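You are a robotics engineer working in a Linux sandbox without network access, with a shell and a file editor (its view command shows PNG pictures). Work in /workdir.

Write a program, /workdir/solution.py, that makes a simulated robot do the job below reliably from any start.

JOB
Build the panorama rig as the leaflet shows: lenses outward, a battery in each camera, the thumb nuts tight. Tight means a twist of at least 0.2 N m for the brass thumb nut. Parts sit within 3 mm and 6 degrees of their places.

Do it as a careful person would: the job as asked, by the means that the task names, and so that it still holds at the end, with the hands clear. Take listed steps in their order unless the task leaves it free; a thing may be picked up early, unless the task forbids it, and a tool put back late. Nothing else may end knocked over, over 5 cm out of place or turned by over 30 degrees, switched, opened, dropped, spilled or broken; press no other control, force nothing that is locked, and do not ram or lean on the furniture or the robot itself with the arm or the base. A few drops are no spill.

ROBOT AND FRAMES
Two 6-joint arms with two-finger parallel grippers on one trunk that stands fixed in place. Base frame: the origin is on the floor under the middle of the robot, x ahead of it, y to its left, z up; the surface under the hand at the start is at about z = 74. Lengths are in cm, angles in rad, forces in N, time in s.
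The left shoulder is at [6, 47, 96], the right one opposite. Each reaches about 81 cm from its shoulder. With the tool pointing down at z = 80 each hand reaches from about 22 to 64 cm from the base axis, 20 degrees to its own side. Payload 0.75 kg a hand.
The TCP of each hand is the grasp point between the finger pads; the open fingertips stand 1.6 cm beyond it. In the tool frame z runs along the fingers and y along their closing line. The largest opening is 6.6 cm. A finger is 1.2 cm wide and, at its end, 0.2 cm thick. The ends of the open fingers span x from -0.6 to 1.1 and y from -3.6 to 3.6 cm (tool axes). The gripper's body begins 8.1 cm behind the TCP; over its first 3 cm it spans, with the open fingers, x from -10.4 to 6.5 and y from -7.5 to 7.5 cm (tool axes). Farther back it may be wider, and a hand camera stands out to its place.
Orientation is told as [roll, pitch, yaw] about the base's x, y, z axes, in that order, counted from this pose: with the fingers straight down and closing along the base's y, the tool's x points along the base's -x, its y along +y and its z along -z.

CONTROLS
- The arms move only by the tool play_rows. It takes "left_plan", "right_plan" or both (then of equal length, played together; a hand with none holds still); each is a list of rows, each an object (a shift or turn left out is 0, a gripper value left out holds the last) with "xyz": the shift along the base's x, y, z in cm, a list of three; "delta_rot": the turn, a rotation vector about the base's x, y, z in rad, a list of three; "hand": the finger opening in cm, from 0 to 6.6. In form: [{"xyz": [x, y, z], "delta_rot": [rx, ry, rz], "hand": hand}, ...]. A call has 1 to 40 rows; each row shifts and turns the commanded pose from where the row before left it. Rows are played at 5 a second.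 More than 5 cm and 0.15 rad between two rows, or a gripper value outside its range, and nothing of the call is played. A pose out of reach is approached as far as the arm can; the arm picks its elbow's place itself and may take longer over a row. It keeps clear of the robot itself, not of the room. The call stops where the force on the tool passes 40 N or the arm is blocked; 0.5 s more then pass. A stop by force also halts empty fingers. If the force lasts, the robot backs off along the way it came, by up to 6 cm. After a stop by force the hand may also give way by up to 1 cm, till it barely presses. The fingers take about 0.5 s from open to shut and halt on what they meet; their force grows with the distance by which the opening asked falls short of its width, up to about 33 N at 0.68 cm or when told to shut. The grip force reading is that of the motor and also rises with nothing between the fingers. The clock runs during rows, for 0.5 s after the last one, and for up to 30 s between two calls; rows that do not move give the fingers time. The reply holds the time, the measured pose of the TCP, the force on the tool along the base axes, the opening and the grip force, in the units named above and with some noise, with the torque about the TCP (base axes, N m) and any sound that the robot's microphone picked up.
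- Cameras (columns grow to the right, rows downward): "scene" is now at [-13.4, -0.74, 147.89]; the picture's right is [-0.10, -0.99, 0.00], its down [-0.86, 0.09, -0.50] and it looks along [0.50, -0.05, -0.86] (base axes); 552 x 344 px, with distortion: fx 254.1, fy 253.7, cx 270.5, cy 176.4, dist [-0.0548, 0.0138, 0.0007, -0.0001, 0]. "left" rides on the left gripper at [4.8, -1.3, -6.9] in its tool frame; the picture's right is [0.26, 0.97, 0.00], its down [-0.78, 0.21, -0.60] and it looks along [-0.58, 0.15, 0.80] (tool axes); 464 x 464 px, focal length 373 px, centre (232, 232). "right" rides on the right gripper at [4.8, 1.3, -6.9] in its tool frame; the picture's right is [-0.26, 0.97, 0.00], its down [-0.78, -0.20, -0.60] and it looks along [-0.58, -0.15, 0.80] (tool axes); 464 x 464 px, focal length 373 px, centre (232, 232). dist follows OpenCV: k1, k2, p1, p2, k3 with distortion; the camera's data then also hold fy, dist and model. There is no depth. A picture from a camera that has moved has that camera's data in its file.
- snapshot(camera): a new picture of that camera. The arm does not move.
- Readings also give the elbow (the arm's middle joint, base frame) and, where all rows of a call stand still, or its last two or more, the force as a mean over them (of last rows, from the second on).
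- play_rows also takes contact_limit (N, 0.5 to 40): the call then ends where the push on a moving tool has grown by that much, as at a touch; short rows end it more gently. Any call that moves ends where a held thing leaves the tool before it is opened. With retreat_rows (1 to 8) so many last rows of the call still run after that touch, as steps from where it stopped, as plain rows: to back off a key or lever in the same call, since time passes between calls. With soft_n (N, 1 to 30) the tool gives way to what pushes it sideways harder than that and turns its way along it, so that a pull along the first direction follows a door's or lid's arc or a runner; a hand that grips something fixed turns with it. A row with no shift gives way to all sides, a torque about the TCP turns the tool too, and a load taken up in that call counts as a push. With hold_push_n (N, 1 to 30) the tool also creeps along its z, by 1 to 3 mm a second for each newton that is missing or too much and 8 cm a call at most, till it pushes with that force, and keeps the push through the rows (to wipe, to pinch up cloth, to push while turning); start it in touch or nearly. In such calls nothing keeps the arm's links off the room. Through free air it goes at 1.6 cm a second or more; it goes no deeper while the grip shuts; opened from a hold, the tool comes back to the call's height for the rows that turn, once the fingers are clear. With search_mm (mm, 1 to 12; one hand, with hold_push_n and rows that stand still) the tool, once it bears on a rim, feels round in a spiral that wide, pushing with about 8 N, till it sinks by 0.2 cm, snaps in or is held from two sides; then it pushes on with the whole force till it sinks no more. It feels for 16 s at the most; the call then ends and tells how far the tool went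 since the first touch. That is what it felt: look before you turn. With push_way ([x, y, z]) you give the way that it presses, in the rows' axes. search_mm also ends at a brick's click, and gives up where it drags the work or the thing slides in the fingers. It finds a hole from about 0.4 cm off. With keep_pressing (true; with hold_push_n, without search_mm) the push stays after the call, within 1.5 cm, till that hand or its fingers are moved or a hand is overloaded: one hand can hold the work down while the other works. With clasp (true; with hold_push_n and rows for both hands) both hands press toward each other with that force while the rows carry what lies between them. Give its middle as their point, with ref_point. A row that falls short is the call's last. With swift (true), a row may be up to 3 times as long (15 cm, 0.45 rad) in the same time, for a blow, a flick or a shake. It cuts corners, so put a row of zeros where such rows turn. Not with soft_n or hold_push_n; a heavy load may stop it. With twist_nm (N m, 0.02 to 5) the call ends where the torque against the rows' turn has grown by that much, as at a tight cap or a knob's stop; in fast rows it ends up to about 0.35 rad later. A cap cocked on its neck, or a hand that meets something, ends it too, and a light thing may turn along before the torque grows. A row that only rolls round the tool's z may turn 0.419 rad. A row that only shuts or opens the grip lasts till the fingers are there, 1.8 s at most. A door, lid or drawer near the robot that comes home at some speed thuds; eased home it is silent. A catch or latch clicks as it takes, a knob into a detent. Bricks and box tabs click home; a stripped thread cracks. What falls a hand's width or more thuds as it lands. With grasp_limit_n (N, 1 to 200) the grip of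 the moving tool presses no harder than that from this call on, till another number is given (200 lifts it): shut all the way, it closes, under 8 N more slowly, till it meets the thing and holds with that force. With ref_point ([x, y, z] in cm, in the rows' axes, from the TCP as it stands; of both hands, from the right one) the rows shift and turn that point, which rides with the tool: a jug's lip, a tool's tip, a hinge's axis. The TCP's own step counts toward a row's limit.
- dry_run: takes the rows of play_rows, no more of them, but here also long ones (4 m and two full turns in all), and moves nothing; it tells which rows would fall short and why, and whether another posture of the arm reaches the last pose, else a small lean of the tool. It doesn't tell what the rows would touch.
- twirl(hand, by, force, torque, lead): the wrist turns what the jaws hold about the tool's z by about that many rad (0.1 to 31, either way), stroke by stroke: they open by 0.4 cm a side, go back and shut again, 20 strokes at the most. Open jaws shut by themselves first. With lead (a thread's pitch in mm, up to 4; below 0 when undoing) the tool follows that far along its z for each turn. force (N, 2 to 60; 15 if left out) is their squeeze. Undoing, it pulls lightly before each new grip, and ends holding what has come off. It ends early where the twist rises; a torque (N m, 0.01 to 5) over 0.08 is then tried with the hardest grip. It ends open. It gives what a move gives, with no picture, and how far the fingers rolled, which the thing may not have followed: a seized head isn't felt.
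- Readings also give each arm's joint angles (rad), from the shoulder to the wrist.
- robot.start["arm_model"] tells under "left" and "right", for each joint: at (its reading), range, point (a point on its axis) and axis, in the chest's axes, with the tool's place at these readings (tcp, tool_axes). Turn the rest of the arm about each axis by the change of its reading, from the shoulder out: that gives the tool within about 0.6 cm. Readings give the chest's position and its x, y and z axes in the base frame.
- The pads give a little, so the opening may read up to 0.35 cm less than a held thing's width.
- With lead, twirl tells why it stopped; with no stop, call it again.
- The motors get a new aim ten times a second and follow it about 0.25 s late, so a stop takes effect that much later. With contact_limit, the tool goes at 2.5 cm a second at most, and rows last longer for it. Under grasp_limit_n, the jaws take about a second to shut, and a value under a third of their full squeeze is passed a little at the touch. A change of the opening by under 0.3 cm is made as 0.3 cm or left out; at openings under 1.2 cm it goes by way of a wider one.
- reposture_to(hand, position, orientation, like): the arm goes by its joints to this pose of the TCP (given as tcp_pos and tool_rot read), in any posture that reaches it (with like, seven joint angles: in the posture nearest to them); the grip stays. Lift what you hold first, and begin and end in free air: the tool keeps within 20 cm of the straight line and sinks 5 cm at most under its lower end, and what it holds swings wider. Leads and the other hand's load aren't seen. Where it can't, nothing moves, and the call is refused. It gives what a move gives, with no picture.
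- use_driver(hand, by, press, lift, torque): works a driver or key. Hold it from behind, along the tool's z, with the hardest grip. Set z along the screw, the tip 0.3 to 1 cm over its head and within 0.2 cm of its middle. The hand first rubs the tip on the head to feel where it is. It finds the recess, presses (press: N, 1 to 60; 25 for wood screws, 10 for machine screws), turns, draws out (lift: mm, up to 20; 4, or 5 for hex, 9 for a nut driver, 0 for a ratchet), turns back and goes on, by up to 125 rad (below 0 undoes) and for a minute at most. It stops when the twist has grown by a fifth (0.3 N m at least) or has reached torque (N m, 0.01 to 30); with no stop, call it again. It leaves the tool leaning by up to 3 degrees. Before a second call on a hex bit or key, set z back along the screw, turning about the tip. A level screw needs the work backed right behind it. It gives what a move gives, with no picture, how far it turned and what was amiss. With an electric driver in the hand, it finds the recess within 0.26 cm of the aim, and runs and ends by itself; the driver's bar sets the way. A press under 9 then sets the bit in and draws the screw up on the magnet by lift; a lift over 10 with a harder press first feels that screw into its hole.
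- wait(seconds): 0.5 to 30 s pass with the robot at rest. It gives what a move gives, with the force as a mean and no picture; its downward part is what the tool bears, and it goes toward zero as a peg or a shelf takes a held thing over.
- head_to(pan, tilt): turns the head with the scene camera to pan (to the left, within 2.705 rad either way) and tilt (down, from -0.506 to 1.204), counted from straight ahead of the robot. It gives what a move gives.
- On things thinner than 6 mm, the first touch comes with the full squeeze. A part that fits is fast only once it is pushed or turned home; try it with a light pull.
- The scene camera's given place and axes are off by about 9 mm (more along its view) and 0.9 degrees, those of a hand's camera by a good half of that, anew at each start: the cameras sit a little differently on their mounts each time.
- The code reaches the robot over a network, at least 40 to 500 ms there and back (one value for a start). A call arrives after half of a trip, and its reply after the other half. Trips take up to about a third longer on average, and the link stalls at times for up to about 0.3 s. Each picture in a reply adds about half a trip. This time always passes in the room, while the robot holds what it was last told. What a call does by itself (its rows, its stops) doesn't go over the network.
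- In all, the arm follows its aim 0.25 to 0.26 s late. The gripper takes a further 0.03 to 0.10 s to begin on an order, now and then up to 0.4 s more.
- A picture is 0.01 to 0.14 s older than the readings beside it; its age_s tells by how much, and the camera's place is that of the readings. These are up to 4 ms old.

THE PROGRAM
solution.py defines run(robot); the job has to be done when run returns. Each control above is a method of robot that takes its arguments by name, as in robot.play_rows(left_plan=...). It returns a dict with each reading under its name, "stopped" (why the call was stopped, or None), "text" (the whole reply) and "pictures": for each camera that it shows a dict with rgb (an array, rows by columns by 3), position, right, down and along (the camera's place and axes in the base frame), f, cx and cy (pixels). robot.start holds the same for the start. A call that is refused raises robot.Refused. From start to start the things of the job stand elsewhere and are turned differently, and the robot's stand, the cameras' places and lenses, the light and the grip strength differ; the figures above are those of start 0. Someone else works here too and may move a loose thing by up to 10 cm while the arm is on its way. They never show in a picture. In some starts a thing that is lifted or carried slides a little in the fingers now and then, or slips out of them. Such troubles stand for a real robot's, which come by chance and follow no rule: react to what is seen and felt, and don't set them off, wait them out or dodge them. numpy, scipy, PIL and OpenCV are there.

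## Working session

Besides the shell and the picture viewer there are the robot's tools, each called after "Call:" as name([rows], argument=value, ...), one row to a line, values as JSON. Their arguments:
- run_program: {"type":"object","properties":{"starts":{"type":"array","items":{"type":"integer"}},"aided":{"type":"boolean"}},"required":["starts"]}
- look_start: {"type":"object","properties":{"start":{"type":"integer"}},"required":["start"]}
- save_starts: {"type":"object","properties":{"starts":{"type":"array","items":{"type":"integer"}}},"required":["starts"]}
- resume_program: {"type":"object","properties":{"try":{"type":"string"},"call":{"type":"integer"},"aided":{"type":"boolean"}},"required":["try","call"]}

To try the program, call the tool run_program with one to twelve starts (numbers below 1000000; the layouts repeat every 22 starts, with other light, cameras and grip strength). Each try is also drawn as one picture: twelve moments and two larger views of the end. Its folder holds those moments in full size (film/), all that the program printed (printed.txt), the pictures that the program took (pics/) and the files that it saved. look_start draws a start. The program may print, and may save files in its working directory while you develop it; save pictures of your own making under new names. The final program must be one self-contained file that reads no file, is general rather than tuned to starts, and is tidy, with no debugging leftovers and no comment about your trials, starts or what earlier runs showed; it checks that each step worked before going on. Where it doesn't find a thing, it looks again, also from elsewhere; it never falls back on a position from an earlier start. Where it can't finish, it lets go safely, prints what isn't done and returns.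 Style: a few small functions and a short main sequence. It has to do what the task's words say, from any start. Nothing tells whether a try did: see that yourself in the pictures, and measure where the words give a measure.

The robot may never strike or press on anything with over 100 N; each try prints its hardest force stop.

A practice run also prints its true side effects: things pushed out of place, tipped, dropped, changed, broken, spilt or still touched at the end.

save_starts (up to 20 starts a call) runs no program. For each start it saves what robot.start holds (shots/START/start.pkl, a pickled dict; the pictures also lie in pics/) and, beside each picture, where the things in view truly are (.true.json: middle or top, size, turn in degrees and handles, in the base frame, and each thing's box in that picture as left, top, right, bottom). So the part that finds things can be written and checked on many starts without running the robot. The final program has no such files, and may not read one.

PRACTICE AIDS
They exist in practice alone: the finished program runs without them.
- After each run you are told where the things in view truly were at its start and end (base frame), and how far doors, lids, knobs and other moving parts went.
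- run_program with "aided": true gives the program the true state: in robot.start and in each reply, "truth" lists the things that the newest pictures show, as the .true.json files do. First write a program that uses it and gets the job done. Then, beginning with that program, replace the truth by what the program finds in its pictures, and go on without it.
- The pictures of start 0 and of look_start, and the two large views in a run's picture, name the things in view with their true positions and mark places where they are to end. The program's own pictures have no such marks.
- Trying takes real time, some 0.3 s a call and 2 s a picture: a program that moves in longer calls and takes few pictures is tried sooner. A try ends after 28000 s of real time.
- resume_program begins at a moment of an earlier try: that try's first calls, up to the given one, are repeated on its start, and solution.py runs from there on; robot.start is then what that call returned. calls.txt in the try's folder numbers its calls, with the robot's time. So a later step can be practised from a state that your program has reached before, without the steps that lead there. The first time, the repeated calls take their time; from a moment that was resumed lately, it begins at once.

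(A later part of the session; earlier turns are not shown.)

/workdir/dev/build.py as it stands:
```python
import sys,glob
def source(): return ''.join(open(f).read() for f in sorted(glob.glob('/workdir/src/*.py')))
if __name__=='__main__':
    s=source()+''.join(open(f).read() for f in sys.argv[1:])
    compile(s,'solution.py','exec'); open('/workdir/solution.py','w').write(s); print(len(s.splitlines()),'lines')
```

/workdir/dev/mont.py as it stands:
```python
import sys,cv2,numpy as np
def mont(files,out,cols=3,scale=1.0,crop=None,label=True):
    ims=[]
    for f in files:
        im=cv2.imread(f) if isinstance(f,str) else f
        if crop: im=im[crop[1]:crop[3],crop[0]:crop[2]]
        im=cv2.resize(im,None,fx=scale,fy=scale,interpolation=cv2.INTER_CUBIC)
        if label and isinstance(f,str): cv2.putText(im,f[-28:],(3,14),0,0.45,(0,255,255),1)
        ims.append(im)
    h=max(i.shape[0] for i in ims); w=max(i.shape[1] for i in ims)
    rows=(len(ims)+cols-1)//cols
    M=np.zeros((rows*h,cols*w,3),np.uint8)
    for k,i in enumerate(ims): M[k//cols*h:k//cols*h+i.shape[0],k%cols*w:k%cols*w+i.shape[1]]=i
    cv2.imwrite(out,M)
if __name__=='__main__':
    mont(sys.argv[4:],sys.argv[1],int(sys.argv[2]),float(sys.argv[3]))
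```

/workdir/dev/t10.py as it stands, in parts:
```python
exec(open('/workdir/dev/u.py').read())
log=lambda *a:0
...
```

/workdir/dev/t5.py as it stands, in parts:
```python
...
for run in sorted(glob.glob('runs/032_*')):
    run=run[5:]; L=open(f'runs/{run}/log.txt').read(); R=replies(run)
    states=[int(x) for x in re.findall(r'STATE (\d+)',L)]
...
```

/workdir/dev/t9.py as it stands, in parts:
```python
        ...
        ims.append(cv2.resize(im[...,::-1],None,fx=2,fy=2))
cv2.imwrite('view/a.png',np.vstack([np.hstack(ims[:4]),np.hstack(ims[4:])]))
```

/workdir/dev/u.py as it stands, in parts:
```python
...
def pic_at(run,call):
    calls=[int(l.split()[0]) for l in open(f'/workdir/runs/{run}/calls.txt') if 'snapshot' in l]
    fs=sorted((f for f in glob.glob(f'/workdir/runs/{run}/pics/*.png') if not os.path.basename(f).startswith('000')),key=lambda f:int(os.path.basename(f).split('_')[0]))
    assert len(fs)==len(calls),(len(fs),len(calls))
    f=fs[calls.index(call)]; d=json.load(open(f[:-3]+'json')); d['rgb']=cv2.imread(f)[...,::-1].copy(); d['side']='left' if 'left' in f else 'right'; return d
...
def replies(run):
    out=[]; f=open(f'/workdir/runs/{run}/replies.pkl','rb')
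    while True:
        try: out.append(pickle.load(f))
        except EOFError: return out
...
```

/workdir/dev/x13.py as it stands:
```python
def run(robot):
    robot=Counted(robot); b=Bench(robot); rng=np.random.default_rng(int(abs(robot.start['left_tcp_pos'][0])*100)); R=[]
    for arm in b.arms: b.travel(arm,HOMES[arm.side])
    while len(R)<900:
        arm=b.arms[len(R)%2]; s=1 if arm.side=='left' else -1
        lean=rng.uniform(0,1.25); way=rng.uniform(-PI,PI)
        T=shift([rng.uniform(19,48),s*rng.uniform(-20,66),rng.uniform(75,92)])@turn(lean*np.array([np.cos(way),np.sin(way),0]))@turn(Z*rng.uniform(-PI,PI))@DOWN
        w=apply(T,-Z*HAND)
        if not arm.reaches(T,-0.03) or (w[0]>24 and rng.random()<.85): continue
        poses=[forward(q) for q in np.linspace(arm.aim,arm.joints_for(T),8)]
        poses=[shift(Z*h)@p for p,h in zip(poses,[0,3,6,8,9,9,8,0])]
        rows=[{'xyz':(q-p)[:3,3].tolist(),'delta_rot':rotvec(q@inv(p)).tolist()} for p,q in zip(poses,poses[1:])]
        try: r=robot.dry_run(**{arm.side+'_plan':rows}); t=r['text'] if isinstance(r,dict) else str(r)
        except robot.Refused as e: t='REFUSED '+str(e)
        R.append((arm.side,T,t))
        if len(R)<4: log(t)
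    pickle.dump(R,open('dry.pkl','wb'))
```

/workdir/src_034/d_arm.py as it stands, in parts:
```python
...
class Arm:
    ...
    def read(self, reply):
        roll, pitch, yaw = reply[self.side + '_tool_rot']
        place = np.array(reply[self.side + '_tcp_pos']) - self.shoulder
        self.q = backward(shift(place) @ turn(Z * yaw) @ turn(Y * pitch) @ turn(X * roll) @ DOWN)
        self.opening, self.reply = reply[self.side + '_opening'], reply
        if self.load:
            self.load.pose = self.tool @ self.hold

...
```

Call:
run_program(starts=[41,44,45,46,47,48,49,50,51,52,53,54], aided=false)

```text
start 41: the program ran to its end; ended at 2543 s after 1280 calls; force stops 0; side effects: none; picture: runs/034_start41/film.png
truly, at the start (base frame, cm): rig base middle [49.0, -6.0, 79.9], turned -90.0 degrees; rig camera middle [50.4, 29.2, 78.1], turned -16.0 degrees; teal battery middle [55.5, 16.3, 76.5], turned 52.0 degrees; rig camera middle [48.8, 39.6, 77.3], turned -69.0 degrees; teal battery middle [63.6, 10.4, 75.0], turned 118.0 degrees; rig camera middle [56.4, 23.0, 78.1], turned 142.0 degrees; teal battery middle [61.1, 30.8, 76.5], turned -88.0 degrees; rig camera middle [40.6, 24.0, 78.1], turned 94.0 degrees; teal battery middle [47.0, 18.0, 76.5], turned 100.0 degrees; rig camera middle [29.0, 31.6, 78.1], turned -1.0 degrees; teal battery middle [51.9, 10.7, 76.5], turned 40.0 degrees; rig camera middle [33.5, -8.5, 78.1], turned 161.0 degrees; teal battery middle [30.5, -15.7, 76.5], turned -101.0 degrees; blue top plate middle [52.7, -26.8, 76.2], turned 93.0 degrees; spacer tube middle [34.4, -21.9, 79.5], turned -90.0 degrees; spacer tube middle [34.4, -26.9, 79.5], turned -90.0 degrees
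truly, at the end (base frame, cm): rig base middle [46.1, -26.7, 79.9], turned 53.0 degrees; rig camera middle [49.8, -21.6, 79.1], turned 144.0 degrees; rig camera middle [52.3, -27.4, 79.1], turned 84.0 degrees; teal battery middle [40.2, -25.9, 81.5], turned -96.0 degrees; rig camera middle [42.4, -31.7, 79.1], turned -36.0 degrees; rig camera middle [43.6, -21.0, 79.1], turned -157.0 degrees; rig camera middle [48.6, -32.4, 79.1], turned 23.0 degrees; rig camera middle [39.9, -25.9, 79.1], turned -96.0 degrees; blue top plate middle [45.2, -27.1, 84.6], turned -67.0 degrees; spacer tube middle [47.0, -18.9, 79.5], turned -20.0 degrees; spacer tube middle [38.9, -29.7, 79.5], turned 113.0 degrees; brass thumb nut middle [38.9, -29.8, 84.5], turned 146.0 degrees; brass thumb nut middle [47.0, -18.9, 84.5], turned -26.0 degrees; brass thumb nut middle [52.4, -31.3, 84.5], turned -70.0 degrees; peg holder middle [34.2, -27.2, 76.3], turned -91.0 degrees; battery holder middle [34.6, 18.1, 75.6], turned -90.0 degrees
The rig is built and its nuts are tight.

start 44: the program ran to its end; ended at 2476 s after 1225 calls; force stops 0; side effects: none; picture: runs/034_start44/film.png
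truly, at the start (base frame, cm): rig base middle [48.0, -7.0, 79.9], turned -90.0 degrees; rig camera middle [45.4, 22.1, 78.1], turned 17.0 degrees; teal battery middle [43.4, 10.4, 76.5], turned 116.0 degrees; rig camera middle [60.5, 22.6, 78.1], turned -173.0 degrees; teal battery middle [37.1, 28.7, 76.5], turned 150.0 degrees; rig camera middle [32.0, -15.6, 78.1], turned -147.0 degrees; teal battery middle [39.8, 19.6, 76.5], turned 48.0 degrees; rig camera middle [51.9, 28.9, 78.1], turned -124.0 degrees; teal battery middle [29.5, -1.9, 76.5], turned 156.0 degrees; rig camera middle [65.3, 13.7, 75.5], turned 113.0 degrees; teal battery middle [58.1, 15.3, 76.5], turned 169.0 degrees; rig camera middle [29.6, 2.9, 78.1], turned -173.0 degrees; teal battery middle [36.8, 5.7, 76.5], turned 126.0 degrees; blue top plate middle [47.0, -26.6, 76.2], turned -78.0 degrees; spacer tube middle [33.5, -23.0, 79.5], turned -90.0 degrees; spacer tube middle [33.5, -28.0, 79.5], turned -90.0 degrees
truly, at the end (base frame, cm): rig base middle [46.3, -26.9, 79.9], turned 54.0 degrees; rig camera middle [50.0, -21.8, 79.1], turned 144.0 degrees; teal battery middle [52.2, -27.5, 81.5], turned 83.0 degrees; rig camera middle [43.8, -21.1, 79.1], turned -156.0 degrees; teal battery middle [42.8, -31.7, 81.5], turned -37.0 degrees; rig camera middle [40.2, -26.1, 79.1], turned -96.0 degrees; teal battery middle [49.8, -22.1, 81.5], turned 143.0 degrees; rig camera middle [52.6, -27.5, 79.1], turned 83.0 degrees; teal battery middle [48.7, -32.2, 81.5], turned -157.0 degrees; rig camera middle [48.8, -32.6, 79.1], turned 23.0 degrees; teal battery middle [40.5, -26.1, 81.5], turned -96.0 degrees; rig camera middle [42.7, -31.9, 79.1], turned -37.0 degrees; blue top plate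 middle [47.3, -27.5, 84.6], turned 54.0 degrees; spacer tube middle [47.3, -19.1, 79.5], turned -8.0 degrees; spacer tube middle [52.6, -31.5, 79.5], turned -128.0 degrees; spacer tube middle [39.1, -30.0, 79.5], turned 114.0 degrees
The rig is built and its nuts are tight.

start 45: the program ran to its end; ended at 2243 s after 1199 calls; force stops 0; side effects: none; picture: runs/034_start45/film.png
truly, at the start (base frame, cm): rig base middle [49.1, -6.0, 79.9], turned 8.0 degrees; rig camera middle [39.7, 26.3, 78.1], turned -8.0 degrees; teal battery middle [26.4, 20.5, 75.7], turned -100.0 degrees; rig camera middle [48.5, 35.7, 77.7], turned 120.0 degrees; teal battery middle [59.8, 24.1, 76.5], turned -166.0 degrees; rig camera middle [30.5, -8.1, 78.1], turned -40.0 degrees; teal battery middle [41.4, 9.5, 76.5], turned 3.0 degrees; rig camera middle [52.7, 26.0, 78.1], turned -98.0 degrees; teal battery middle [28.3, 25.8, 76.5], turned -26.0 degrees; rig camera middle [43.5, 16.7, 78.1], turned 152.0 degrees; teal battery middle [38.4, 32.9, 76.5], turned 133.0 degrees; rig camera middle [31.2, 2.4, 78.1], turned 144.0 degrees; teal battery middle [58.3, 16.6, 76.5], turned 116.0 degrees; blue top plate middle [56.2, -27.9, 76.2], turned -179.0 degrees; spacer tube middle [33.5, -23.0, 79.5], turned -90.0 degrees; spacer tube middle [33.5, -28.0, 79.5], turned -90.0 degrees
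truly, at the end (base frame, cm): rig base middle [46.2, -28.3, 79.9], turned 174.0 degrees; rig camera middle [43.7, -22.5, 79.1], turned -156.0 degrees; teal battery middle [52.2, -28.9, 81.5], turned -97.0 degrees; rig camera middle [48.7, -34.0, 79.1], turned 24.0 degrees; rig camera middle [42.6, -33.3, 79.1], turned -36.0 degrees; rig camera middle [49.9, -23.2, 79.1], turned 144.0 degrees; rig camera middle [52.5, -29.0, 79.1], turned 84.0 degrees; rig camera middle [40.1, -27.6, 79.1], turned -97.0 degrees; teal battery middle [40.4, -27.7, 81.5], turned -97.0 degrees; blue top plate middle [45.3, -28.8, 84.6], turned -66.0 degrees; spacer tube middle [47.1, -20.6, 79.5], turned -10.0 degrees; spacer tube middle [39.1, -31.4, 79.5], turned 113.0 degrees; brass thumb nut middle [52.5, -32.9, 84.5], turned -143.0 degrees; brass thumb nut middle [47.1, -20.5, 84.5], turned 47.0 degrees; brass thumb nut middle [39.1, -31.4, 84.5], turned 138.0 degrees; peg holder middle [32.9, -28.5, 76.3], turned -93.0 degrees
The rig is built and its nuts are tight.

start 46: the program ran to its end; ended at 2275 s after 1236 calls; force stops 0; side effects: none; picture: runs/034_start46/film.png
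truly, at the start (base frame, cm): rig base middle [53.0, -7.0, 79.9], turned -90.0 degrees; rig camera middle [46.6, 28.3, 78.1], turned -118.0 degrees; teal battery middle [68.8, 18.3, 75.6], turned -8.0 degrees; rig camera middle [60.8, 38.6, 77.3], turned 85.0 degrees; teal battery middle [35.0, -3.6, 76.5], turned -147.0 degrees; rig camera middle [50.6, 11.4, 78.1], turned 101.0 degrees; teal battery middle [35.9, 32.8, 76.5], turned -10.0 degrees; rig camera middle [57.1, 26.9, 78.1], turned -54.0 degrees; teal battery middle [31.2, 28.2, 75.7], turned 92.0 degrees; rig camera middle [59.9, 20.4, 78.1], turned 155.0 degrees; teal battery middle [44.5, 13.3, 76.5], turned -135.0 degrees; rig camera middle [65.4, 7.9, 78.1], turned -167.0 degrees; teal battery middle [56.4, 12.4, 76.5], turned -172.0 degrees; blue top plate middle [64.6, -46.3, 76.2], turned 117.0 degrees; spacer tube middle [38.5, -23.0, 79.5], turned -90.0 degrees; spacer tube middle [38.5, -28.0, 79.5], turned -90.0 degrees
truly, at the end (base frame, cm): rig base middle [49.5, -29.9, 79.9], turned 48.0 degrees; rig camera middle [45.3, -34.5, 79.1], turned -42.0 degrees; teal battery middle [47.5, -24.2, 81.5], turned 19.0 degrees; rig camera middle [43.4, -28.7, 79.1], turned -102.0 degrees; rig camera middle [55.7, -31.1, 79.1], turned 78.0 degrees; rig camera middle [47.5, -23.9, 79.1], turned -161.0 degrees; rig camera middle [53.6, -25.2, 79.1], turned 138.0 degrees; teal battery middle [45.4, -34.3, 81.5], turned -42.0 degrees; rig camera middle [51.4, -35.9, 79.1], turned 18.0 degrees; blue top plate middle [48.5, -30.2, 84.6], turned -72.0 degrees; spacer tube middle [51.0, -22.3, 79.5], turned -11.0 degrees; spacer tube middle [42.1, -32.4, 79.5], turned 107.0 degrees; spacer tube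 middle [55.3, -35.0, 79.5], turned -132.0 degrees; brass thumb nut middle [42.1, -32.4, 84.5], turned -170.0 degrees; brass thumb nut middle [51.0, -22.3, 84.5], turned -30.0 degrees; brass thumb nut middle [55.3, -35.1, 84.5], turned 47.0 degrees
The rig is built and its nuts are tight.

start 47: the program ran to its end; ended at 2503 s after 1318 calls; force stops 0; side effects: none; picture: runs/034_start47/film.png
truly, at the start (base frame, cm): rig base middle [54.4, -0.9, 79.9], turned -87.0 degrees; rig camera middle [52.0, 31.3, 78.1], turned 96.0 degrees; teal battery middle [64.3, 24.4, 76.5], turned 118.0 degrees; rig camera middle [64.9, 16.7, 78.1], turned 176.0 degrees; teal battery middle [44.6, 17.7, 76.5], turned 176.0 degrees; rig camera middle [44.4, 38.0, 78.1], turned 102.0 degrees; teal battery middle [35.6, 11.4, 76.5], turned -26.0 degrees; rig camera middle [57.1, 32.4, 78.1], turned -95.0 degrees; teal battery middle [68.3, 30.7, 74.5], turned 109.0 degrees; rig camera middle [37.4, 3.7, 78.1], turned 67.0 degrees; teal battery middle [43.8, 12.4, 76.5], turned 96.0 degrees; rig camera middle [58.3, 24.8, 78.1], turned -29.0 degrees; teal battery middle [55.9, 37.9, 76.5], turned -166.0 degrees; blue top plate middle [56.2, -22.5, 76.2], turned -12.0 degrees; spacer tube middle [40.9, -17.7, 79.5], turned -87.0 degrees; spacer tube middle [41.2, -22.7, 79.5], turned -87.0 degrees
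truly, at the end (base frame, cm): rig base middle [50.4, -33.6, 79.9], turned -75.0 degrees; rig camera middle [46.0, -38.0, 79.1], turned -45.0 degrees; rig camera middle [56.4, -35.3, 79.1], turned 75.0 degrees; rig camera middle [54.9, -29.2, 79.1], turned 135.0 degrees; teal battery middle [51.9, -39.4, 81.5], turned -166.0 degrees; rig camera middle [48.8, -27.6, 79.1], turned -166.0 degrees; teal battery middle [44.8, -32.0, 81.5], turned -105.0 degrees; rig camera middle [44.4, -31.9, 79.1], turned -105.0 degrees; teal battery middle [46.2, -37.7, 81.5], turned -46.0 degrees; rig camera middle [51.9, -39.6, 79.1], turned 15.0 degrees; teal battery middle [56.1, -35.2, 81.5], turned 75.0 degrees; blue top plate middle [51.2, -34.4, 84.6], turned 45.0 degrees; spacer tube middle [55.9, -39.3, 79.5], turned -141.0 degrees; spacer tube middle [42.8, -35.6, 79.5], turned 99.0 degrees; spacer tube middle [52.4, -26.1, 79.5], turned -13.0 degrees; brass thumb nut middle [42.8, -35.6, 84.5], turned -148.0 degrees
The rig is built and its nuts are tight.

start 48: the program ran to its end; ended at 2149 s after 1164 calls; force stops 0; side effects: none; picture: runs/034_start48/film.png
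truly, at the start (base frame, cm): rig base middle [52.9, -9.4, 79.9], turned -92.0 degrees; rig camera middle [49.2, 25.5, 78.1], turned -103.0 degrees; teal battery middle [42.1, 33.2, 74.5], turned 18.0 degrees; rig camera middle [66.1, 23.7, 78.1], turned -23.0 degrees; teal battery middle [63.9, 14.3, 76.5], turned -85.0 degrees; rig camera middle [38.4, -6.5, 78.1], turned -5.0 degrees; teal battery middle [55.0, 3.0, 76.5], turned 51.0 degrees; rig camera middle [56.5, 23.3, 78.1], turned -171.0 degrees; teal battery middle [54.1, 29.2, 76.5], turned 17.0 degrees; rig camera middle [56.6, 10.8, 78.1], turned -47.0 degrees; teal battery middle [36.8, -0.7, 76.5], turned -64.0 degrees; rig camera middle [62.8, 35.3, 76.3], turned 163.0 degrees; teal battery middle [30.5, -16.4, 76.1], turned 172.0 degrees; blue top plate middle [58.9, -32.8, 76.2], turned -7.0 degrees; spacer tube middle [37.9, -25.0, 79.5], turned -92.0 degrees; spacer tube middle [37.7, -30.0, 79.5], turned -92.0 degrees
truly, at the end (base frame, cm): rig base middle [45.6, -30.5, 79.9], turned 50.0 degrees; rig camera middle [49.6, -25.7, 79.1], turned 141.0 degrees; teal battery middle [41.8, -35.0, 81.5], turned 141.0 degrees; rig camera middle [51.8, -31.5, 79.1], turned 80.0 degrees; rig camera middle [41.6, -35.3, 79.1], turned -39.0 degrees; teal battery middle [51.5, -31.4, 81.5], turned -100.0 degrees; rig camera middle [39.5, -29.5, 79.1], turned -100.0 degrees; rig camera middle [43.4, -24.6, 79.1], turned -160.0 degrees; teal battery middle [47.7, -36.0, 81.5], turned -160.0 degrees; rig camera middle [47.8, -36.3, 79.1], turned 20.0 degrees; blue top plate middle [45.9, -29.3, 84.6], turned 170.0 degrees; spacer tube middle [46.9, -22.8, 79.5], turned -13.0 degrees; spacer tube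 middle [51.7, -35.4, 79.5], turned -130.0 degrees; spacer tube middle [38.3, -33.2, 79.5], turned 110.0 degrees; brass thumb nut middle [46.9, -22.8, 84.5], turned -85.0 degrees; brass thumb nut middle [51.6, -35.5, 84.5], turned -147.0 degrees
The rig is built and its nuts are tight.

start 49: the program ran to its end; ended at 2112 s after 1160 calls; force stops 0; side effects: none; picture: runs/034_start49/film.png
truly, at the start (base frame, cm): rig base middle [52.0, -6.9, 79.9], turned -90.0 degrees; rig camera middle [45.4, 27.5, 78.1], turned -178.0 degrees; teal battery middle [39.0, 30.0, 76.5], turned -89.0 degrees; rig camera middle [56.9, 35.6, 77.7], turned 86.0 degrees; teal battery middle [49.3, 9.5, 76.5], turned -94.0 degrees; rig camera middle [33.9, 34.6, 77.8], turned -83.0 degrees; teal battery middle [50.2, 32.1, 76.5], turned 155.0 degrees; rig camera middle [56.7, 26.2, 78.1], turned -98.0 degrees; teal battery middle [55.3, 4.5, 76.5], turned -21.0 degrees; rig camera middle [63.5, 29.7, 78.1], turned -160.0 degrees; teal battery middle [47.2, 18.4, 76.5], turned 39.0 degrees; rig camera middle [55.7, 10.5, 78.1], turned 175.0 degrees; teal battery middle [36.3, -4.3, 76.5], turned 67.0 degrees; blue top plate middle [52.5, -29.8, 76.2], turned -70.0 degrees; spacer tube middle [37.5, -22.9, 79.5], turned -90.0 degrees; spacer tube middle [37.5, -27.9, 79.5], turned -90.0 degrees
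truly, at the end (base frame, cm): rig base middle [49.4, -28.0, 79.9], turned 53.0 degrees; rig camera middle [45.6, -33.1, 79.1], turned -37.0 degrees; rig camera middle [55.6, -28.8, 79.1], turned 83.0 degrees; rig camera middle [43.2, -27.3, 79.1], turned -97.0 degrees; rig camera middle [46.9, -22.3, 79.1], turned -157.0 degrees; teal battery middle [45.8, -32.8, 81.5], turned 143.0 degrees; rig camera middle [53.1, -23.0, 79.1], turned 143.0 degrees; rig camera middle [51.8, -33.8, 79.1], turned 23.0 degrees; teal battery middle [51.8, -33.4, 81.5], turned 23.0 degrees; blue top plate middle [50.4, -28.7, 84.6], turned 53.0 degrees; spacer tube middle [50.3, -20.2, 79.5], turned -7.0 degrees; spacer tube middle [55.6, -32.7, 79.5], turned -82.0 degrees; spacer tube middle [42.2, -31.0, 79.5], turned 112.0 degrees; brass thumb nut middle [42.2, -31.1, 84.5], turned -8.0 degrees; brass thumb nut middle [50.3, -20.3, 84.5], turned -83.0 degrees; brass thumb nut middle [55.6, -32.7, 84.5], turned -128.0 degrees
The rig is built and its nuts are tight.

start 50: the program ran to its end; ended at 2168 s after 1239 calls; force stops 0; side effects: none; picture: runs/034_start50/film.png
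truly, at the start (base frame, cm): rig base middle [55.9, -1.1, 79.9], turned -15.0 degrees; rig camera middle [45.0, 32.1, 78.1], turned 61.0 degrees; teal battery middle [31.2, 30.3, 75.7], turned 82.0 degrees; rig camera middle [51.0, 44.0, 77.3], turned -147.0 degrees; teal battery middle [39.0, 37.9, 76.5], turned -126.0 degrees; rig camera middle [46.7, 18.6, 78.1], turned 123.0 degrees; teal battery middle [35.8, 0.4, 76.5], turned 12.0 degrees; rig camera middle [55.3, 25.8, 78.1], turned -170.0 degrees; teal battery middle [32.8, 13.7, 76.5], turned 82.0 degrees; rig camera middle [38.4, 6.8, 78.1], turned -168.0 degrees; teal battery middle [38.3, -6.1, 76.5], turned -118.0 degrees; rig camera middle [65.0, 20.2, 78.1], turned 68.0 degrees; teal battery middle [59.1, 20.3, 76.5], turned -34.0 degrees; blue top plate middle [53.5, -24.9, 76.2], turned -70.0 degrees; spacer tube middle [38.5, -18.0, 79.5], turned -90.0 degrees; spacer tube middle [38.5, -23.0, 79.5], turned -90.0 degrees
truly, at the end (base frame, cm): rig base middle [49.6, -30.2, 79.9], turned 51.0 degrees; rig camera middle [55.8, -31.1, 79.1], turned 81.0 degrees; rig camera middle [43.5, -29.2, 79.1], turned -100.0 degrees; teal battery middle [43.8, -29.3, 81.5], turned -99.0 degrees; rig camera middle [47.5, -24.3, 79.1], turned -159.0 degrees; teal battery middle [51.7, -35.8, 81.5], turned -160.0 degrees; rig camera middle [53.6, -25.3, 79.1], turned 141.0 degrees; teal battery middle [45.9, -34.8, 81.5], turned 141.0 degrees; rig camera middle [45.7, -35.0, 79.1], turned -39.0 degrees; rig camera middle [51.9, -36.0, 79.1], turned 21.0 degrees; teal battery middle [55.5, -31.1, 81.5], turned -99.0 degrees; blue top plate middle [50.6, -30.8, 84.6], turned 51.0 degrees; spacer tube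 middle [50.9, -22.4, 79.5], turned -10.0 degrees; spacer tube middle [55.8, -35.1, 79.5], turned -132.0 degrees; spacer tube middle [42.3, -32.9, 79.5], turned 114.0 degrees; brass thumb nut middle [55.7, -35.1, 84.5], turned -81.0 degrees
The rig is built and its nuts are tight.

start 51: the program ran to its end; ended at 2380 s after 973 calls; force stops 0; side effects: none; picture: runs/034_start51/film.png
truly, at the start (base frame, cm): rig base middle [53.0, -12.0, 79.9], turned -90.0 degrees; rig camera middle [46.2, 19.4, 78.1], turned -170.0 degrees; teal battery middle [44.0, 1.8, 76.5], turned -82.0 degrees; rig camera middle [54.2, 8.9, 78.1], turned 171.0 degrees; teal battery middle [38.5, -9.6, 76.5], turned 138.0 degrees; rig camera middle [67.8, 24.4, 77.7], turned -176.0 degrees; teal battery middle [33.5, -3.5, 76.5], turned -2.0 degrees; rig camera middle [57.7, 24.4, 78.1], turned -27.0 degrees; teal battery middle [59.0, 30.0, 75.7], turned -151.0 degrees; rig camera middle [44.0, 25.4, 78.1], turned 54.0 degrees; teal battery middle [50.8, 29.6, 75.7], turned -169.0 degrees; rig camera middle [62.0, 5.3, 78.1], turned 104.0 degrees; teal battery middle [32.6, 11.7, 76.5], turned -69.0 degrees; blue top plate middle [53.5, -34.9, 76.2], turned -70.0 degrees; spacer tube middle [38.5, -28.0, 79.5], turned -90.0 degrees; spacer tube middle [38.5, -33.0, 79.5], turned -90.0 degrees
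truly, at the end (base frame, cm): rig base middle [51.4, -34.2, 79.9], turned -74.0 degrees; rig camera middle [47.0, -38.7, 79.1], turned -43.0 degrees; teal battery middle [49.6, -28.6, 81.5], turned 16.0 degrees; rig camera middle [55.7, -29.6, 79.1], turned 136.0 degrees; teal battery middle [57.2, -35.6, 81.5], turned 76.0 degrees; rig camera middle [45.2, -32.6, 79.1], turned -104.0 degrees; teal battery middle [53.0, -39.8, 81.5], turned -164.0 degrees; rig camera middle [57.5, -35.7, 79.1], turned 76.0 degrees; teal battery middle [55.5, -29.8, 81.5], turned 136.0 degrees; rig camera middle [49.6, -28.2, 79.1], turned -164.0 degrees; teal battery middle [47.2, -38.4, 81.5], turned -43.0 degrees; rig camera middle [53.0, -40.2, 79.1], turned 16.0 degrees; blue top plate middle [50.8, -62.9, 75.4], turned -69.0 degrees; spacer tube middle [38.5, -28.0, 79.5], turned -90.0 degrees; spacer tube middle [38.5, -33.0, 79.5], turned -90.0 degrees; spacer tube middle [38.5, -38.0, 79.5], turned -90.0 degrees
Setback: a battery was not found
Setback: a battery was not found
Setback: a battery was not found
Not done: 1 battery(s) to fit, 3 tube(s) to fit, 1 plate(s) to fit, 3 nut(s) to fit, 3 nut(s) to tighten

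start 52: the program ran to its end; ended at 2371 s after 1194 calls; force stops 0; side effects: none; picture: runs/034_start52/film.png
truly, at the start (base frame, cm): rig base middle [53.0, -2.0, 79.9], turned -90.0 degrees; rig camera middle [44.1, 35.6, 78.1], turned 179.0 degrees; teal battery middle [44.6, 22.7, 76.5], turned -44.0 degrees; rig camera middle [57.4, 12.8, 78.1], turned -123.0 degrees; teal battery middle [65.3, 13.6, 76.5], turned -27.0 degrees; rig camera middle [33.6, 35.5, 78.1], turned -95.0 degrees; teal battery middle [66.2, 32.6, 75.7], turned -95.0 degrees; rig camera middle [51.7, 31.4, 78.1], turned -82.0 degrees; teal battery middle [32.6, -2.2, 76.5], turned -58.0 degrees; rig camera middle [62.5, 21.7, 78.1], turned -74.0 degrees; teal battery middle [30.7, 28.8, 75.7], turned 81.0 degrees; rig camera middle [60.5, 37.0, 78.1], turned -164.0 degrees; teal battery middle [37.1, -4.9, 76.5], turned 42.0 degrees; blue top plate middle [53.5, -24.9, 76.2], turned -70.0 degrees; spacer tube middle [38.5, -18.0, 79.5], turned -90.0 degrees; spacer tube middle [38.5, -23.0, 79.5], turned -90.0 degrees
truly, at the end (base frame, cm): rig base middle [49.0, -33.6, 79.9], turned 44.0 degrees; rig camera middle [43.0, -31.8, 79.1], turned -106.0 degrees; teal battery middle [50.4, -39.3, 81.5], turned -166.0 degrees; rig camera middle [50.5, -39.6, 79.1], turned 14.0 degrees; teal battery middle [54.7, -35.2, 81.5], turned -108.0 degrees; rig camera middle [44.5, -37.8, 79.1], turned -47.0 degrees; rig camera middle [55.0, -35.3, 79.1], turned 74.0 degrees; teal battery middle [43.2, -31.9, 81.5], turned 75.0 degrees; rig camera middle [47.5, -27.5, 79.1], turned -165.0 degrees; teal battery middle [44.7, -37.6, 81.5], turned 134.0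 degrees; rig camera middle [53.6, -29.2, 79.1], turned 134.0 degrees; blue top plate middle [49.8, -34.3, 84.6], turned 44.0 degrees; spacer tube middle [51.2, -26.1, 79.5], turned -18.0 degrees; spacer tube middle [54.4, -39.2, 79.5], turned -137.0 degrees; spacer tube middle [41.4, -35.5, 79.5], turned 104.0 degrees; brass thumb nut middle [54.4, -39.2, 84.5], turned -179.0 degrees
The rig is built and its nuts are tight.

start 53: the program ran to its end; ended at 2349 s after 1319 calls; force stops 0; side effects: none; picture: runs/034_start53/film.png
truly, at the start (base frame, cm): rig base middle [53.5, -11.6, 79.9], turned -89.0 degrees; rig camera middle [51.0, 18.0, 78.1], turned 57.0 degrees; teal battery middle [37.3, 23.1, 76.5], turned 151.0 degrees; rig camera middle [54.5, 30.3, 77.8], turned 101.0 degrees; teal battery middle [49.3, 7.3, 76.5], turned 140.0 degrees; rig camera middle [68.9, 12.7, 75.5], turned -86.0 degrees; teal battery middle [43.5, 26.5, 76.5], turned -70.0 degrees; rig camera middle [57.5, 21.5, 78.1], turned -97.0 degrees; teal battery middle [42.7, 10.9, 76.5], turned -176.0 degrees; rig camera middle [62.7, 28.5, 78.1], turned -89.0 degrees; teal battery middle [31.0, 19.6, 76.1], turned -178.0 degrees; rig camera middle [59.1, 9.1, 78.1], turned 95.0 degrees; teal battery middle [68.9, 19.6, 74.5], turned -123.0 degrees; blue top plate middle [54.4, -34.4, 76.2], turned -69.0 degrees; spacer tube middle [39.3, -27.9, 79.5], turned -89.0 degrees; spacer tube middle [39.4, -32.9, 79.5], turned -89.0 degrees
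truly, at the end (base frame, cm): rig base middle [50.0, -32.4, 79.9], turned 47.0 degrees; rig camera middle [45.8, -36.9, 79.1], turned -43.0 degrees; teal battery middle [55.8, -33.6, 81.5], turned 78.0 degrees; rig camera middle [48.2, -26.4, 79.1], turned -163.0 degrees; rig camera middle [51.8, -38.3, 79.1], turned 17.0 degrees; teal battery middle [51.8, -38.0, 81.5], turned -163.0 degrees; rig camera middle [56.1, -33.8, 79.1], turned 77.0 degrees; rig camera middle [44.0, -31.0, 79.1], turned -103.0 degrees; rig camera middle [54.2, -27.7, 79.1], turned 137.0 degrees; teal battery middle [46.0, -36.7, 81.5], turned 137.0 degrees; blue top plate middle [50.9, -33.1, 84.6], turned 48.0 degrees; spacer tube middle [42.6, -34.7, 79.5], turned 106.0 degrees; spacer tube middle [51.8, -24.7, 79.5], turned -13.0 degrees; spacer tube middle [55.7, -37.6, 79.5], turned -87.0 degrees; brass thumb nut middle [51.7, -24.7, 84.5], turned 138.0 degrees; brass thumb nut middle [42.6, -34.7, 84.5], turned -173.0 degrees
The rig is built and its nuts are tight.

start 54: the program ran to its end; ended at 2634 s after 1187 calls; force stops 0; side effects: none; picture: runs/034_start54/film.png
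truly, at the start (base frame, cm): rig base middle [47.3, -1.8, 79.9], turned -90.0 degrees; rig camera middle [41.6, 30.0, 78.1], turned -126.0 degrees; teal battery middle [27.4, 34.3, 76.5], turned -94.0 degrees; rig camera middle [26.9, 7.5, 78.1], turned -93.0 degrees; teal battery middle [33.9, 38.0, 76.5], turned -134.0 degrees; rig camera middle [67.6, 34.1, 77.3], turned 116.0 degrees; teal battery middle [38.7, 17.9, 76.5], turned 40.0 degrees; rig camera middle [52.2, 31.2, 78.1], turned -98.0 degrees; teal battery middle [57.7, 27.6, 76.5], turned 44.0 degrees; rig camera middle [54.1, 37.5, 78.1], turned -10.0 degrees; teal battery middle [43.9, 20.3, 76.5], turned -57.0 degrees; rig camera middle [46.9, 13.5, 78.1], turned 171.0 degrees; teal battery middle [42.1, 37.9, 76.5], turned -42.0 degrees; blue top plate middle [47.6, -24.7, 76.2], turned -70.0 degrees; spacer tube middle [32.7, -17.7, 79.5], turned -90.0 degrees; spacer tube middle [32.7, -22.7, 79.5], turned -90.0 degrees
truly, at the end (base frame, cm): rig base middle [46.6, -24.7, 79.9], turned 58.0 degrees; rig camera middle [52.9, -25.0, 79.1], turned 88.0 degrees; teal battery middle [40.6, -24.6, 81.5], turned 88.0 degrees; rig camera middle [40.3, -24.6, 79.1], turned -92.0 degrees; rig camera middle [49.6, -30.2, 79.1], turned 28.0 degrees; teal battery middle [43.7, -19.4, 81.5], turned 28.0 degrees; rig camera middle [43.6, -19.2, 79.1], turned -152.0 degrees; rig camera middle [43.4, -30.0, 79.1], turned -32.0 degrees; rig camera middle [50.0, -19.4, 79.1], turned 149.0 degrees; blue top plate middle [47.6, -25.3, 84.6], turned 58.0 degrees; spacer tube middle [46.8, -16.9, 79.5], turned -4.0 degrees; spacer tube middle [53.2, -28.9, 79.5], turned -125.0 degrees; spacer tube middle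 [39.8, -28.3, 79.5], turned 117.0 degrees; brass thumb nut middle [46.9, -16.9, 84.5], turned -134.0 degrees; brass thumb nut middle [53.2, -28.8, 84.5], turned 31.0 degrees; brass thumb nut middle [39.7, -28.4, 84.5], turned 57.0 degrees
The rig is built and its nuts are tight.
```

```bash
cd /workdir; grep -E "NOT SEATED|MISSED|LOST|GAVE UP|STOP|SETBACK|UNSEATED|ADOPTED|ADRIFT|UNREACH|REFUSED|BLOCKED|landing" runs/034_*/log.txt | cut -c10-170 | sed 's/\/log.txt//' ; grep -vE "route|refit|ready|peck|down|arrived|seated|hold|STATE" runs/034_start51/log.txt | cut -c1-150 | sed -n '1,200p' | grep -vE "^\[[0-9]+\]     (camera|nut|plate)" | head -90
```

```text
start41:[219] STOP right stopped in row 3 (right hand): it sank and bears again, or is held from two sides; the commanded pose is now the measured one []
start41:[269] STOP left stopped in row 4 (left hand): the held thing left the tool; the commanded pose is now the measured one [] [-1.8, 0.7, -0.3] [39.9
start41:[270] LOST camera [39.61 18.72 82.56]
start41:[427] STOP left stopped in row 10 (left hand): the held thing left the tool; the commanded pose is now the measured one [] [4.5, -5.1, 0.5] [47.0
start41:[428] LOST battery [46.69  7.75 79.23]
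start44:[312] STOP right stopped in row 3 (right hand): it sank and bears again, or is held from two sides; the commanded pose is now the measured one []
start44:[335] LOST camera [49.11 28.02 76.61]
start44:[711] STOP right stopped in row 7 (right hand): the held thing left the tool; the commanded pose is now the measured one [] [-2.4, -0.5, 0.1] [ 6
start44:[712] LOST nut [ 60.36 -42.48  78.69]
start45:[111] STOP right stopped in row 7 (right hand): the held thing left the tool; the commanded pose is now the measured one [] [-5.6, -6.6, 0.2] [43
start45:[112] LOST base [48.98 -5.55 77.89]
start45:[149] STOP right stopped in row 13 (right hand): the held thing left the tool; the commanded pose is now the measured one [] [-2.7, -0.8, -1.0] [
start45:[150] LOST camera [ 42.56 -26.72  83.47]
start45:[162] ADOPTED camera [ 42.36 -26.98  79.18]
start46:[132] MISSED camera [-0.43 -0.23  0.38] [1.4, 3.3, -3.2]
start47:[267] STOP right stopped in row 3 (right hand): it sank and bears again, or is held from two sides; the commanded pose is now the measured one []
start47:[586] MISSED battery [-0.04 -1.09 -0.04] [4.8, 5.4, -3.5]
start47:[590] LOST battery [40.18 -2.46 76.36]
start47:[654] MISSED tube [0.19 0.56 0.43] [-8.6, -2.1, 1.3]
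start47:[823] STOP right stopped in row 3 (right hand): it sank and bears again, or is held from two sides; the commanded pose is now the measured one []
start50:[355] STOP right stopped in row 3 (right hand): it sank and bears again, or is held from two sides; the commanded pose is now the measured one []
start51:[422] MISSED battery [-0.44 -0.31 -0.44] [5.6, 6.1, -2.9]
start51:[522] STOP left stopped in row 7 (left hand): the held thing left the tool; the commanded pose is now the measured one [] [1.5, -1.6, 0.9] [32.73
start51:[523] LOST battery [32.67 12.34 80.57]
start51:[668] SETBACK a battery was not found
start51:[814] SETBACK a battery was not found
start51:[971] SETBACK a battery was not found
start52:[601] LOST tube [ 39.39 -17.99  79.49]
start53:[581] ADRIFT right [-0.87  2.1  -0.19  4.59  0.14 -5.8 ]
start53:[724] MISSED nut [-0.09  0.04  0.27] [1.1, 0.8, 3.6]
start53:[728] LOST nut [ 49.21 -47.25  75.67]
start53:[781] STOP right stopped in row 3 (right hand): it sank and bears again, or is held from two sides; the commanded pose is now the measured one []
start54:[269] STOP right stopped in row 3 (right hand): it sank and bears again, or is held from two sides; the commanded pose is now the measured one []
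[91]     battery [44.29  1.8  76.51] 0.67 425 1
[91]     battery [32.89 11.71 76.46] 0.64 507 0
[91]     battery [38.72 -9.6  76.5 ] 0.74 446 0
[91]     battery [51.23 29.54 75.7 ] 0.59 538 1
[91]     battery [33.72 -3.51 76.5 ] 0.65 507 0
[91]     battery [59.44 29.92 75.7 ] 0.58 350 1
[91] site [ 51.5  -34.25  74.8 ] 47.252645428589496
[91] park plate [ 54.63 -34.6   74.8 ] right -> [ 51.75 -62.5   74.03] (2.8, 2.8, 0.0)
[97]   shut plate right [ 0.03 -0.05 -0.18] 2.69 (2.8, 2.8, 0.0) lean 0
[106] leg base [ 53.23 -12.06  74.8 ] right -> [ 51.5  -34.25  74.8 ] 1
[111]   shut base right [0.01 0.09 0.01] 3.19 (3.18, 3.18, 0.25) lean 14
[120] leg camera [58.19 24.54 78.14] left -> [40.  -2.5 78.1] None
[129]   shut camera left [-0.04  0.03  0.15] 4.55 (4.6, 4.6, 0.0) lean 15
[138] leg camera [39.86 -2.55 78.13] right -> [ 57.24 -35.73  79.17] 1
[145]   shut camera right [ 0.01  0.12 -0.18] 3.02 (3.1, 3.1, 0.0) lean 0
[156] leg camera [44.2  25.57 78.07] left -> [40.  -2.5 78.1] None
[162]   shut camera left [ 0.02 -0.    0.05] 4.52 (4.6, 4.6, 0.0) lean 15
[171] leg camera [40.03 -2.64 78.14] right -> [ 49.85 -28.54  79.2 ] 2
[177]   shut camera right [-0.09  0.1  -0.09] 3.02 (3.1, 3.1, 0.0) lean 0
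[203] leg camera [46.66 19.05 78.06] left -> [40.  -2.5 78.1] None
[209]   shut camera left [0.11 0.   0.02] 3.04 (3.1, 3.1, 0.0) lean 15
[218] leg camera [40.09 -2.57 78.16] right -> [ 47.3  -38.57  79.18] 3
[226]   shut camera right [ 0.03 -0.02  0.04] 3.04 (3.1, 3.1, 0.0) lean 0
[248] leg camera [54.51  8.53 78.13] left -> [40.  -2.5 78.1] None
[254]   shut camera left [-0.08  0.03 -0.06] 3.02 (3.1, 3.1, 0.0) lean 15
[263] leg camera [40.02 -2.54 78.12] right -> [ 55.59 -29.98  79.18] 1
[272]   shut camera right [ 0.04  0.07 -0.34] 3.02 (3.1, 3.1, 0.0) lean 0
[282] leg camera [68.19 23.99 77.69] left -> [ 35.75 -18.    78.1 ] None
[288]   shut camera left [-0.05 -0.13 -0.04] 3.04 (3.1, 3.1, 0.0) lean 36
[297] leg camera [ 35.95 -18.47  78.13] right -> [ 45.69 -32.84  79.19] 1
[304]   shut camera right [0.03 0.11 0.01] 3.04 (3.1, 3.1, 0.0) lean 0
[316] leg camera [62.01  5.11 78.1 ] left -> [40.  -2.5 78.1] None
[323]   shut camera left [0.19 0.15 0.03] 3.04 (3.1, 3.1, 0.0) lean 62
[333] leg camera [39.89 -2.69 78.2 ] right -> [ 53.07 -40.02  79.16] 0
[343]   shut camera right [-0.02 -0.04 -0.  ] 3.04 (3.1, 3.1, 0.0) lean 0
[370] rig base 0.65 865 [ 0.03 -0.01 -0.05] [ 0.06 -0.01 -0.11]
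[370] leg battery [33.72 -3.51 76.5 ] right -> [ 53.12 -40.    82.65] 0
[376]   shut battery right [ 0.  -0.1 -0.1] 0.99 (1.1, 1.1, 0.0) lean 3
[399] leg battery [38.72 -9.6  76.5 ] right -> [ 57.25 -35.71  82.65] 0
[404]   shut battery right [0.07 0.16 0.  ] 0.99 (1.1, 1.1, 0.0) lean 1
[414] leg battery [44.29  1.8  76.51] right -> [ 49.84 -28.55  82.65] 5
[422] MISSED battery [-0.44 -0.31 -0.44] [5.6, 6.1, -2.9]
[424] leg battery [44.29  1.81 76.47] right -> [ 49.84 -28.55  82.65] 4
[433]   shut battery right [ 0.12 -0.02  0.06] 0.99 (1.1, 1.1, 0.0) lean 15
[444] leg battery [51.23 29.54 75.7 ] left -> [35.5  -0.75 76.5 ] None
[453]   shut battery left [0.07 0.13 0.03] 0.99 (1.1, 1.1, 0.0) lean 4
[462] leg battery [35.56 -0.79 76.46] right -> [ 47.34 -38.55  82.65] 0
[468]   shut battery right [-0.03 -0.02 -0.13] 0.99 (1.1, 1.1, 0.0) lean 0
[479] leg battery [59.44 29.92 75.7 ] left -> [35.5  -0.75 76.5 ] None
[485]   shut battery left [0.06 0.09 0.12] 0.99 (1.1, 1.1, 0.0) lean 2
[494] leg battery [35.62 -0.73 76.46] right -> [ 55.61 -29.99  82.65] 0
[502]   shut battery right [-0.01  0.03 -0.14] 0.99 (1.1, 1.1, 0.0) lean 1
[512] leg battery [32.89 11.71 76.46] left -> [35.5  -0.75 76.5 ] None
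[521]   shut battery left [ 0.03 -0.01 -0.23] 0.99 (1.1, 1.1, 0.0) lean 3
[522] STOP left stopped in row 7 (left hand): the held thing left the tool; the commanded pose is now the measured one [] [1.5, -1.6, 0.9] [32.73 11.9
[523] LOST battery [32.67 12.34 80.57]
[523] search {'battery': 1} [array([32.67, 12.34, 80.57])]
[535] rig base 0.00 0 [0. 0. 0.] [0. 0. 0.]
[535] search {'battery': 1} []
[568] rig base 0.82 261 [ 0.02  0.15 -0.04] [ 0.21 -0.12 -0.05]
[568] search {'battery': 1} []
[603] rig base 0.72 877 [-0.03 -0.16 -0.06] [-0.09 -0.   -0.08]
[603] search {'battery': 1} []
[603] search {'battery': 1} []
[635] rig base 0.73 926 [ 0.01  0.   -0.03] [-0.09 -0.03 -0.01]
[635] search {'battery': 1} []
[668] rig base 0.73 927 [ 0.   -0.   -0.03] [-0.08 -0.04 -0.  ]
[668] search {'battery': 1} []
[668] SETBACK a battery was not found
[680] rig base 0.67 870 [-0.01 -0.01 -0.05] [ 0.01 -0.05  0.18]
[680] search {'battery': 1, 'nut': 1} []
[713] rig base 0.69 1051 [ 0.    0.   -0.05] [ 0.03 -0.05  0.  ]
[713] search {'battery': 1} []
[746] rig base 0.69 1051 [ 0.   -0.   -0.05] [ 0.03 -0.05 -0.  ]
[746] search {'battery': 1} []
[746] search {'battery': 1} []
[781] rig base 0.72 934 [ 0.03  0.01 -0.05] [-0.08 -0.08 -0.19]
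[781] search {'battery': 1} []
[814] rig base 0.72 937 [ 0.   -0.   -0.05] [-0.09 -0.08  0.  ]
[814] search {'battery': 1} []
[814] SETBACK a battery was not found
[826] rig base 0.66 878 [-0.03 -0.01 -0.04] [0.02 0.02 0.19]
[826] search {'battery': 1, 'nut': 1} [array([ 56.25, -49.84,  77.01]), array([ 56.23, -49.57,  77.47])]
[837] rig base 0.67 1186 [-0.   -0.   -0.01] [-0.1  -0.   -0.02]
[837] search {'battery': 1} []
[870] rig base 0.67 1072 [-0. -0.  0.] [-0.12 -0.03 -0.02]
[870] search {'battery': 1} []
[903] rig base 0.67 1072 [-0.  0.  0.] [-0.12 -0.01  0.01]
[903] search {'battery': 1} []
[903] search {'battery': 1} []
```

View /workdir/runs/034_start51/film.png

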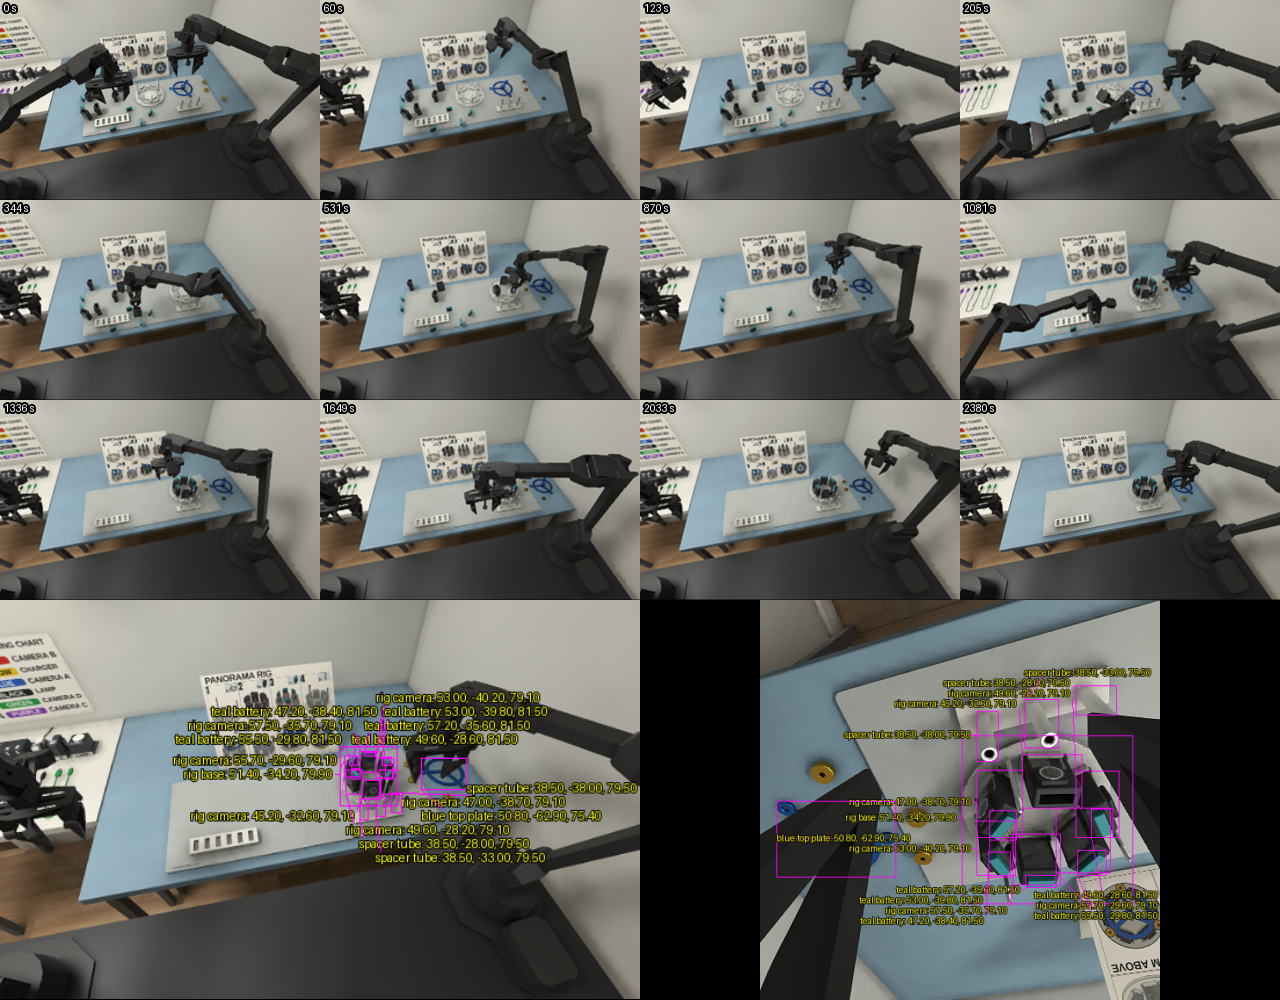

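```bash
cd /workdir; sed -n '512,536p' runs/034_start51/calls.txt | cut -c1-110; python3 - <<'EOF'
exec(open('/workdir/dev/u.py').read())
R=replies('034_start51')
for k in range(518,524):
    r=R[k-1][2]; print(k,R[k-1][0],r.get('left_tcp_pos'),r.get('left_opening'),[l for l in r.get('text','').splitlines() if 'ound' in l or 'thud' in l])
print([(k+1,l) for k,x in enumerate(R) if isinstance(x[2],dict) for l in x[2].get('text','').splitlines() if 'thud' in l.lower() or 'sound' in l.lower()])
cs=[k+1 for k in range(512,536) if R[k][0]=='snapshot']; print(cs)
ims=[pic_at('034_start51',c)['rgb'][...,::-1] for c in cs[:6]]
cv2.imwrite('view/a.png',np.vstack([np.hstack(ims[:3]),np.hstack(ims[3:6])]))
EOF
ls runs/034_start51/film
```

```text
512 1124.7 s snapshot
513 1130.8 s play_rows
514 1136.3 s play_rows
515 1136.4 s snapshot
516 1138.5 s play_rows
517 1139.9 s play_rows
518 1141.3 s play_rows
519 1142.3 s play_rows
520 1143.7 s play_rows
521 1144.9 s play_rows
522 1147.2 s play_rows
523 1148.2 s play_rows
524 1149.6 s play_rows
525 1150.5 s reposture_to
526 1155.6 s play_rows
527 1155.7 s snapshot
528 1158.8 s play_rows
529 1158.9 s snapshot
530 1162.9 s play_rows
531 1163.0 s snapshot
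532 1166.8 s play_rows
533 1166.9 s snapshot
534 1170.0 s play_rows
535 1170.1 s snapshot
536 1180.1 s play_rows
518 play_rows [32.83, 11.8, 80.96] 2.49 []
519 play_rows [32.57, 11.99, 80.83] 2.49 []
520 play_rows [32.72, 11.96, 78.58] 2.49 []
521 play_rows [32.71, 11.95, 78.57] 0.99 []
522 play_rows [32.38, 12.54, 82.7] 0.0 ['heard: thud']
523 play_rows [32.38, 12.54, 82.69] 0.0 []
[(522, 'heard: thud')]
[515, 527, 529, 531, 533, 535]
00_0s.png
01_60s.png
02_123s.png
03_205s.png
04_344s.png
05_531s.png
06_870s.png
07_1081s.png
08_1336s.png
09_1649s.png
10_2033s.png
11_2380s.png
```

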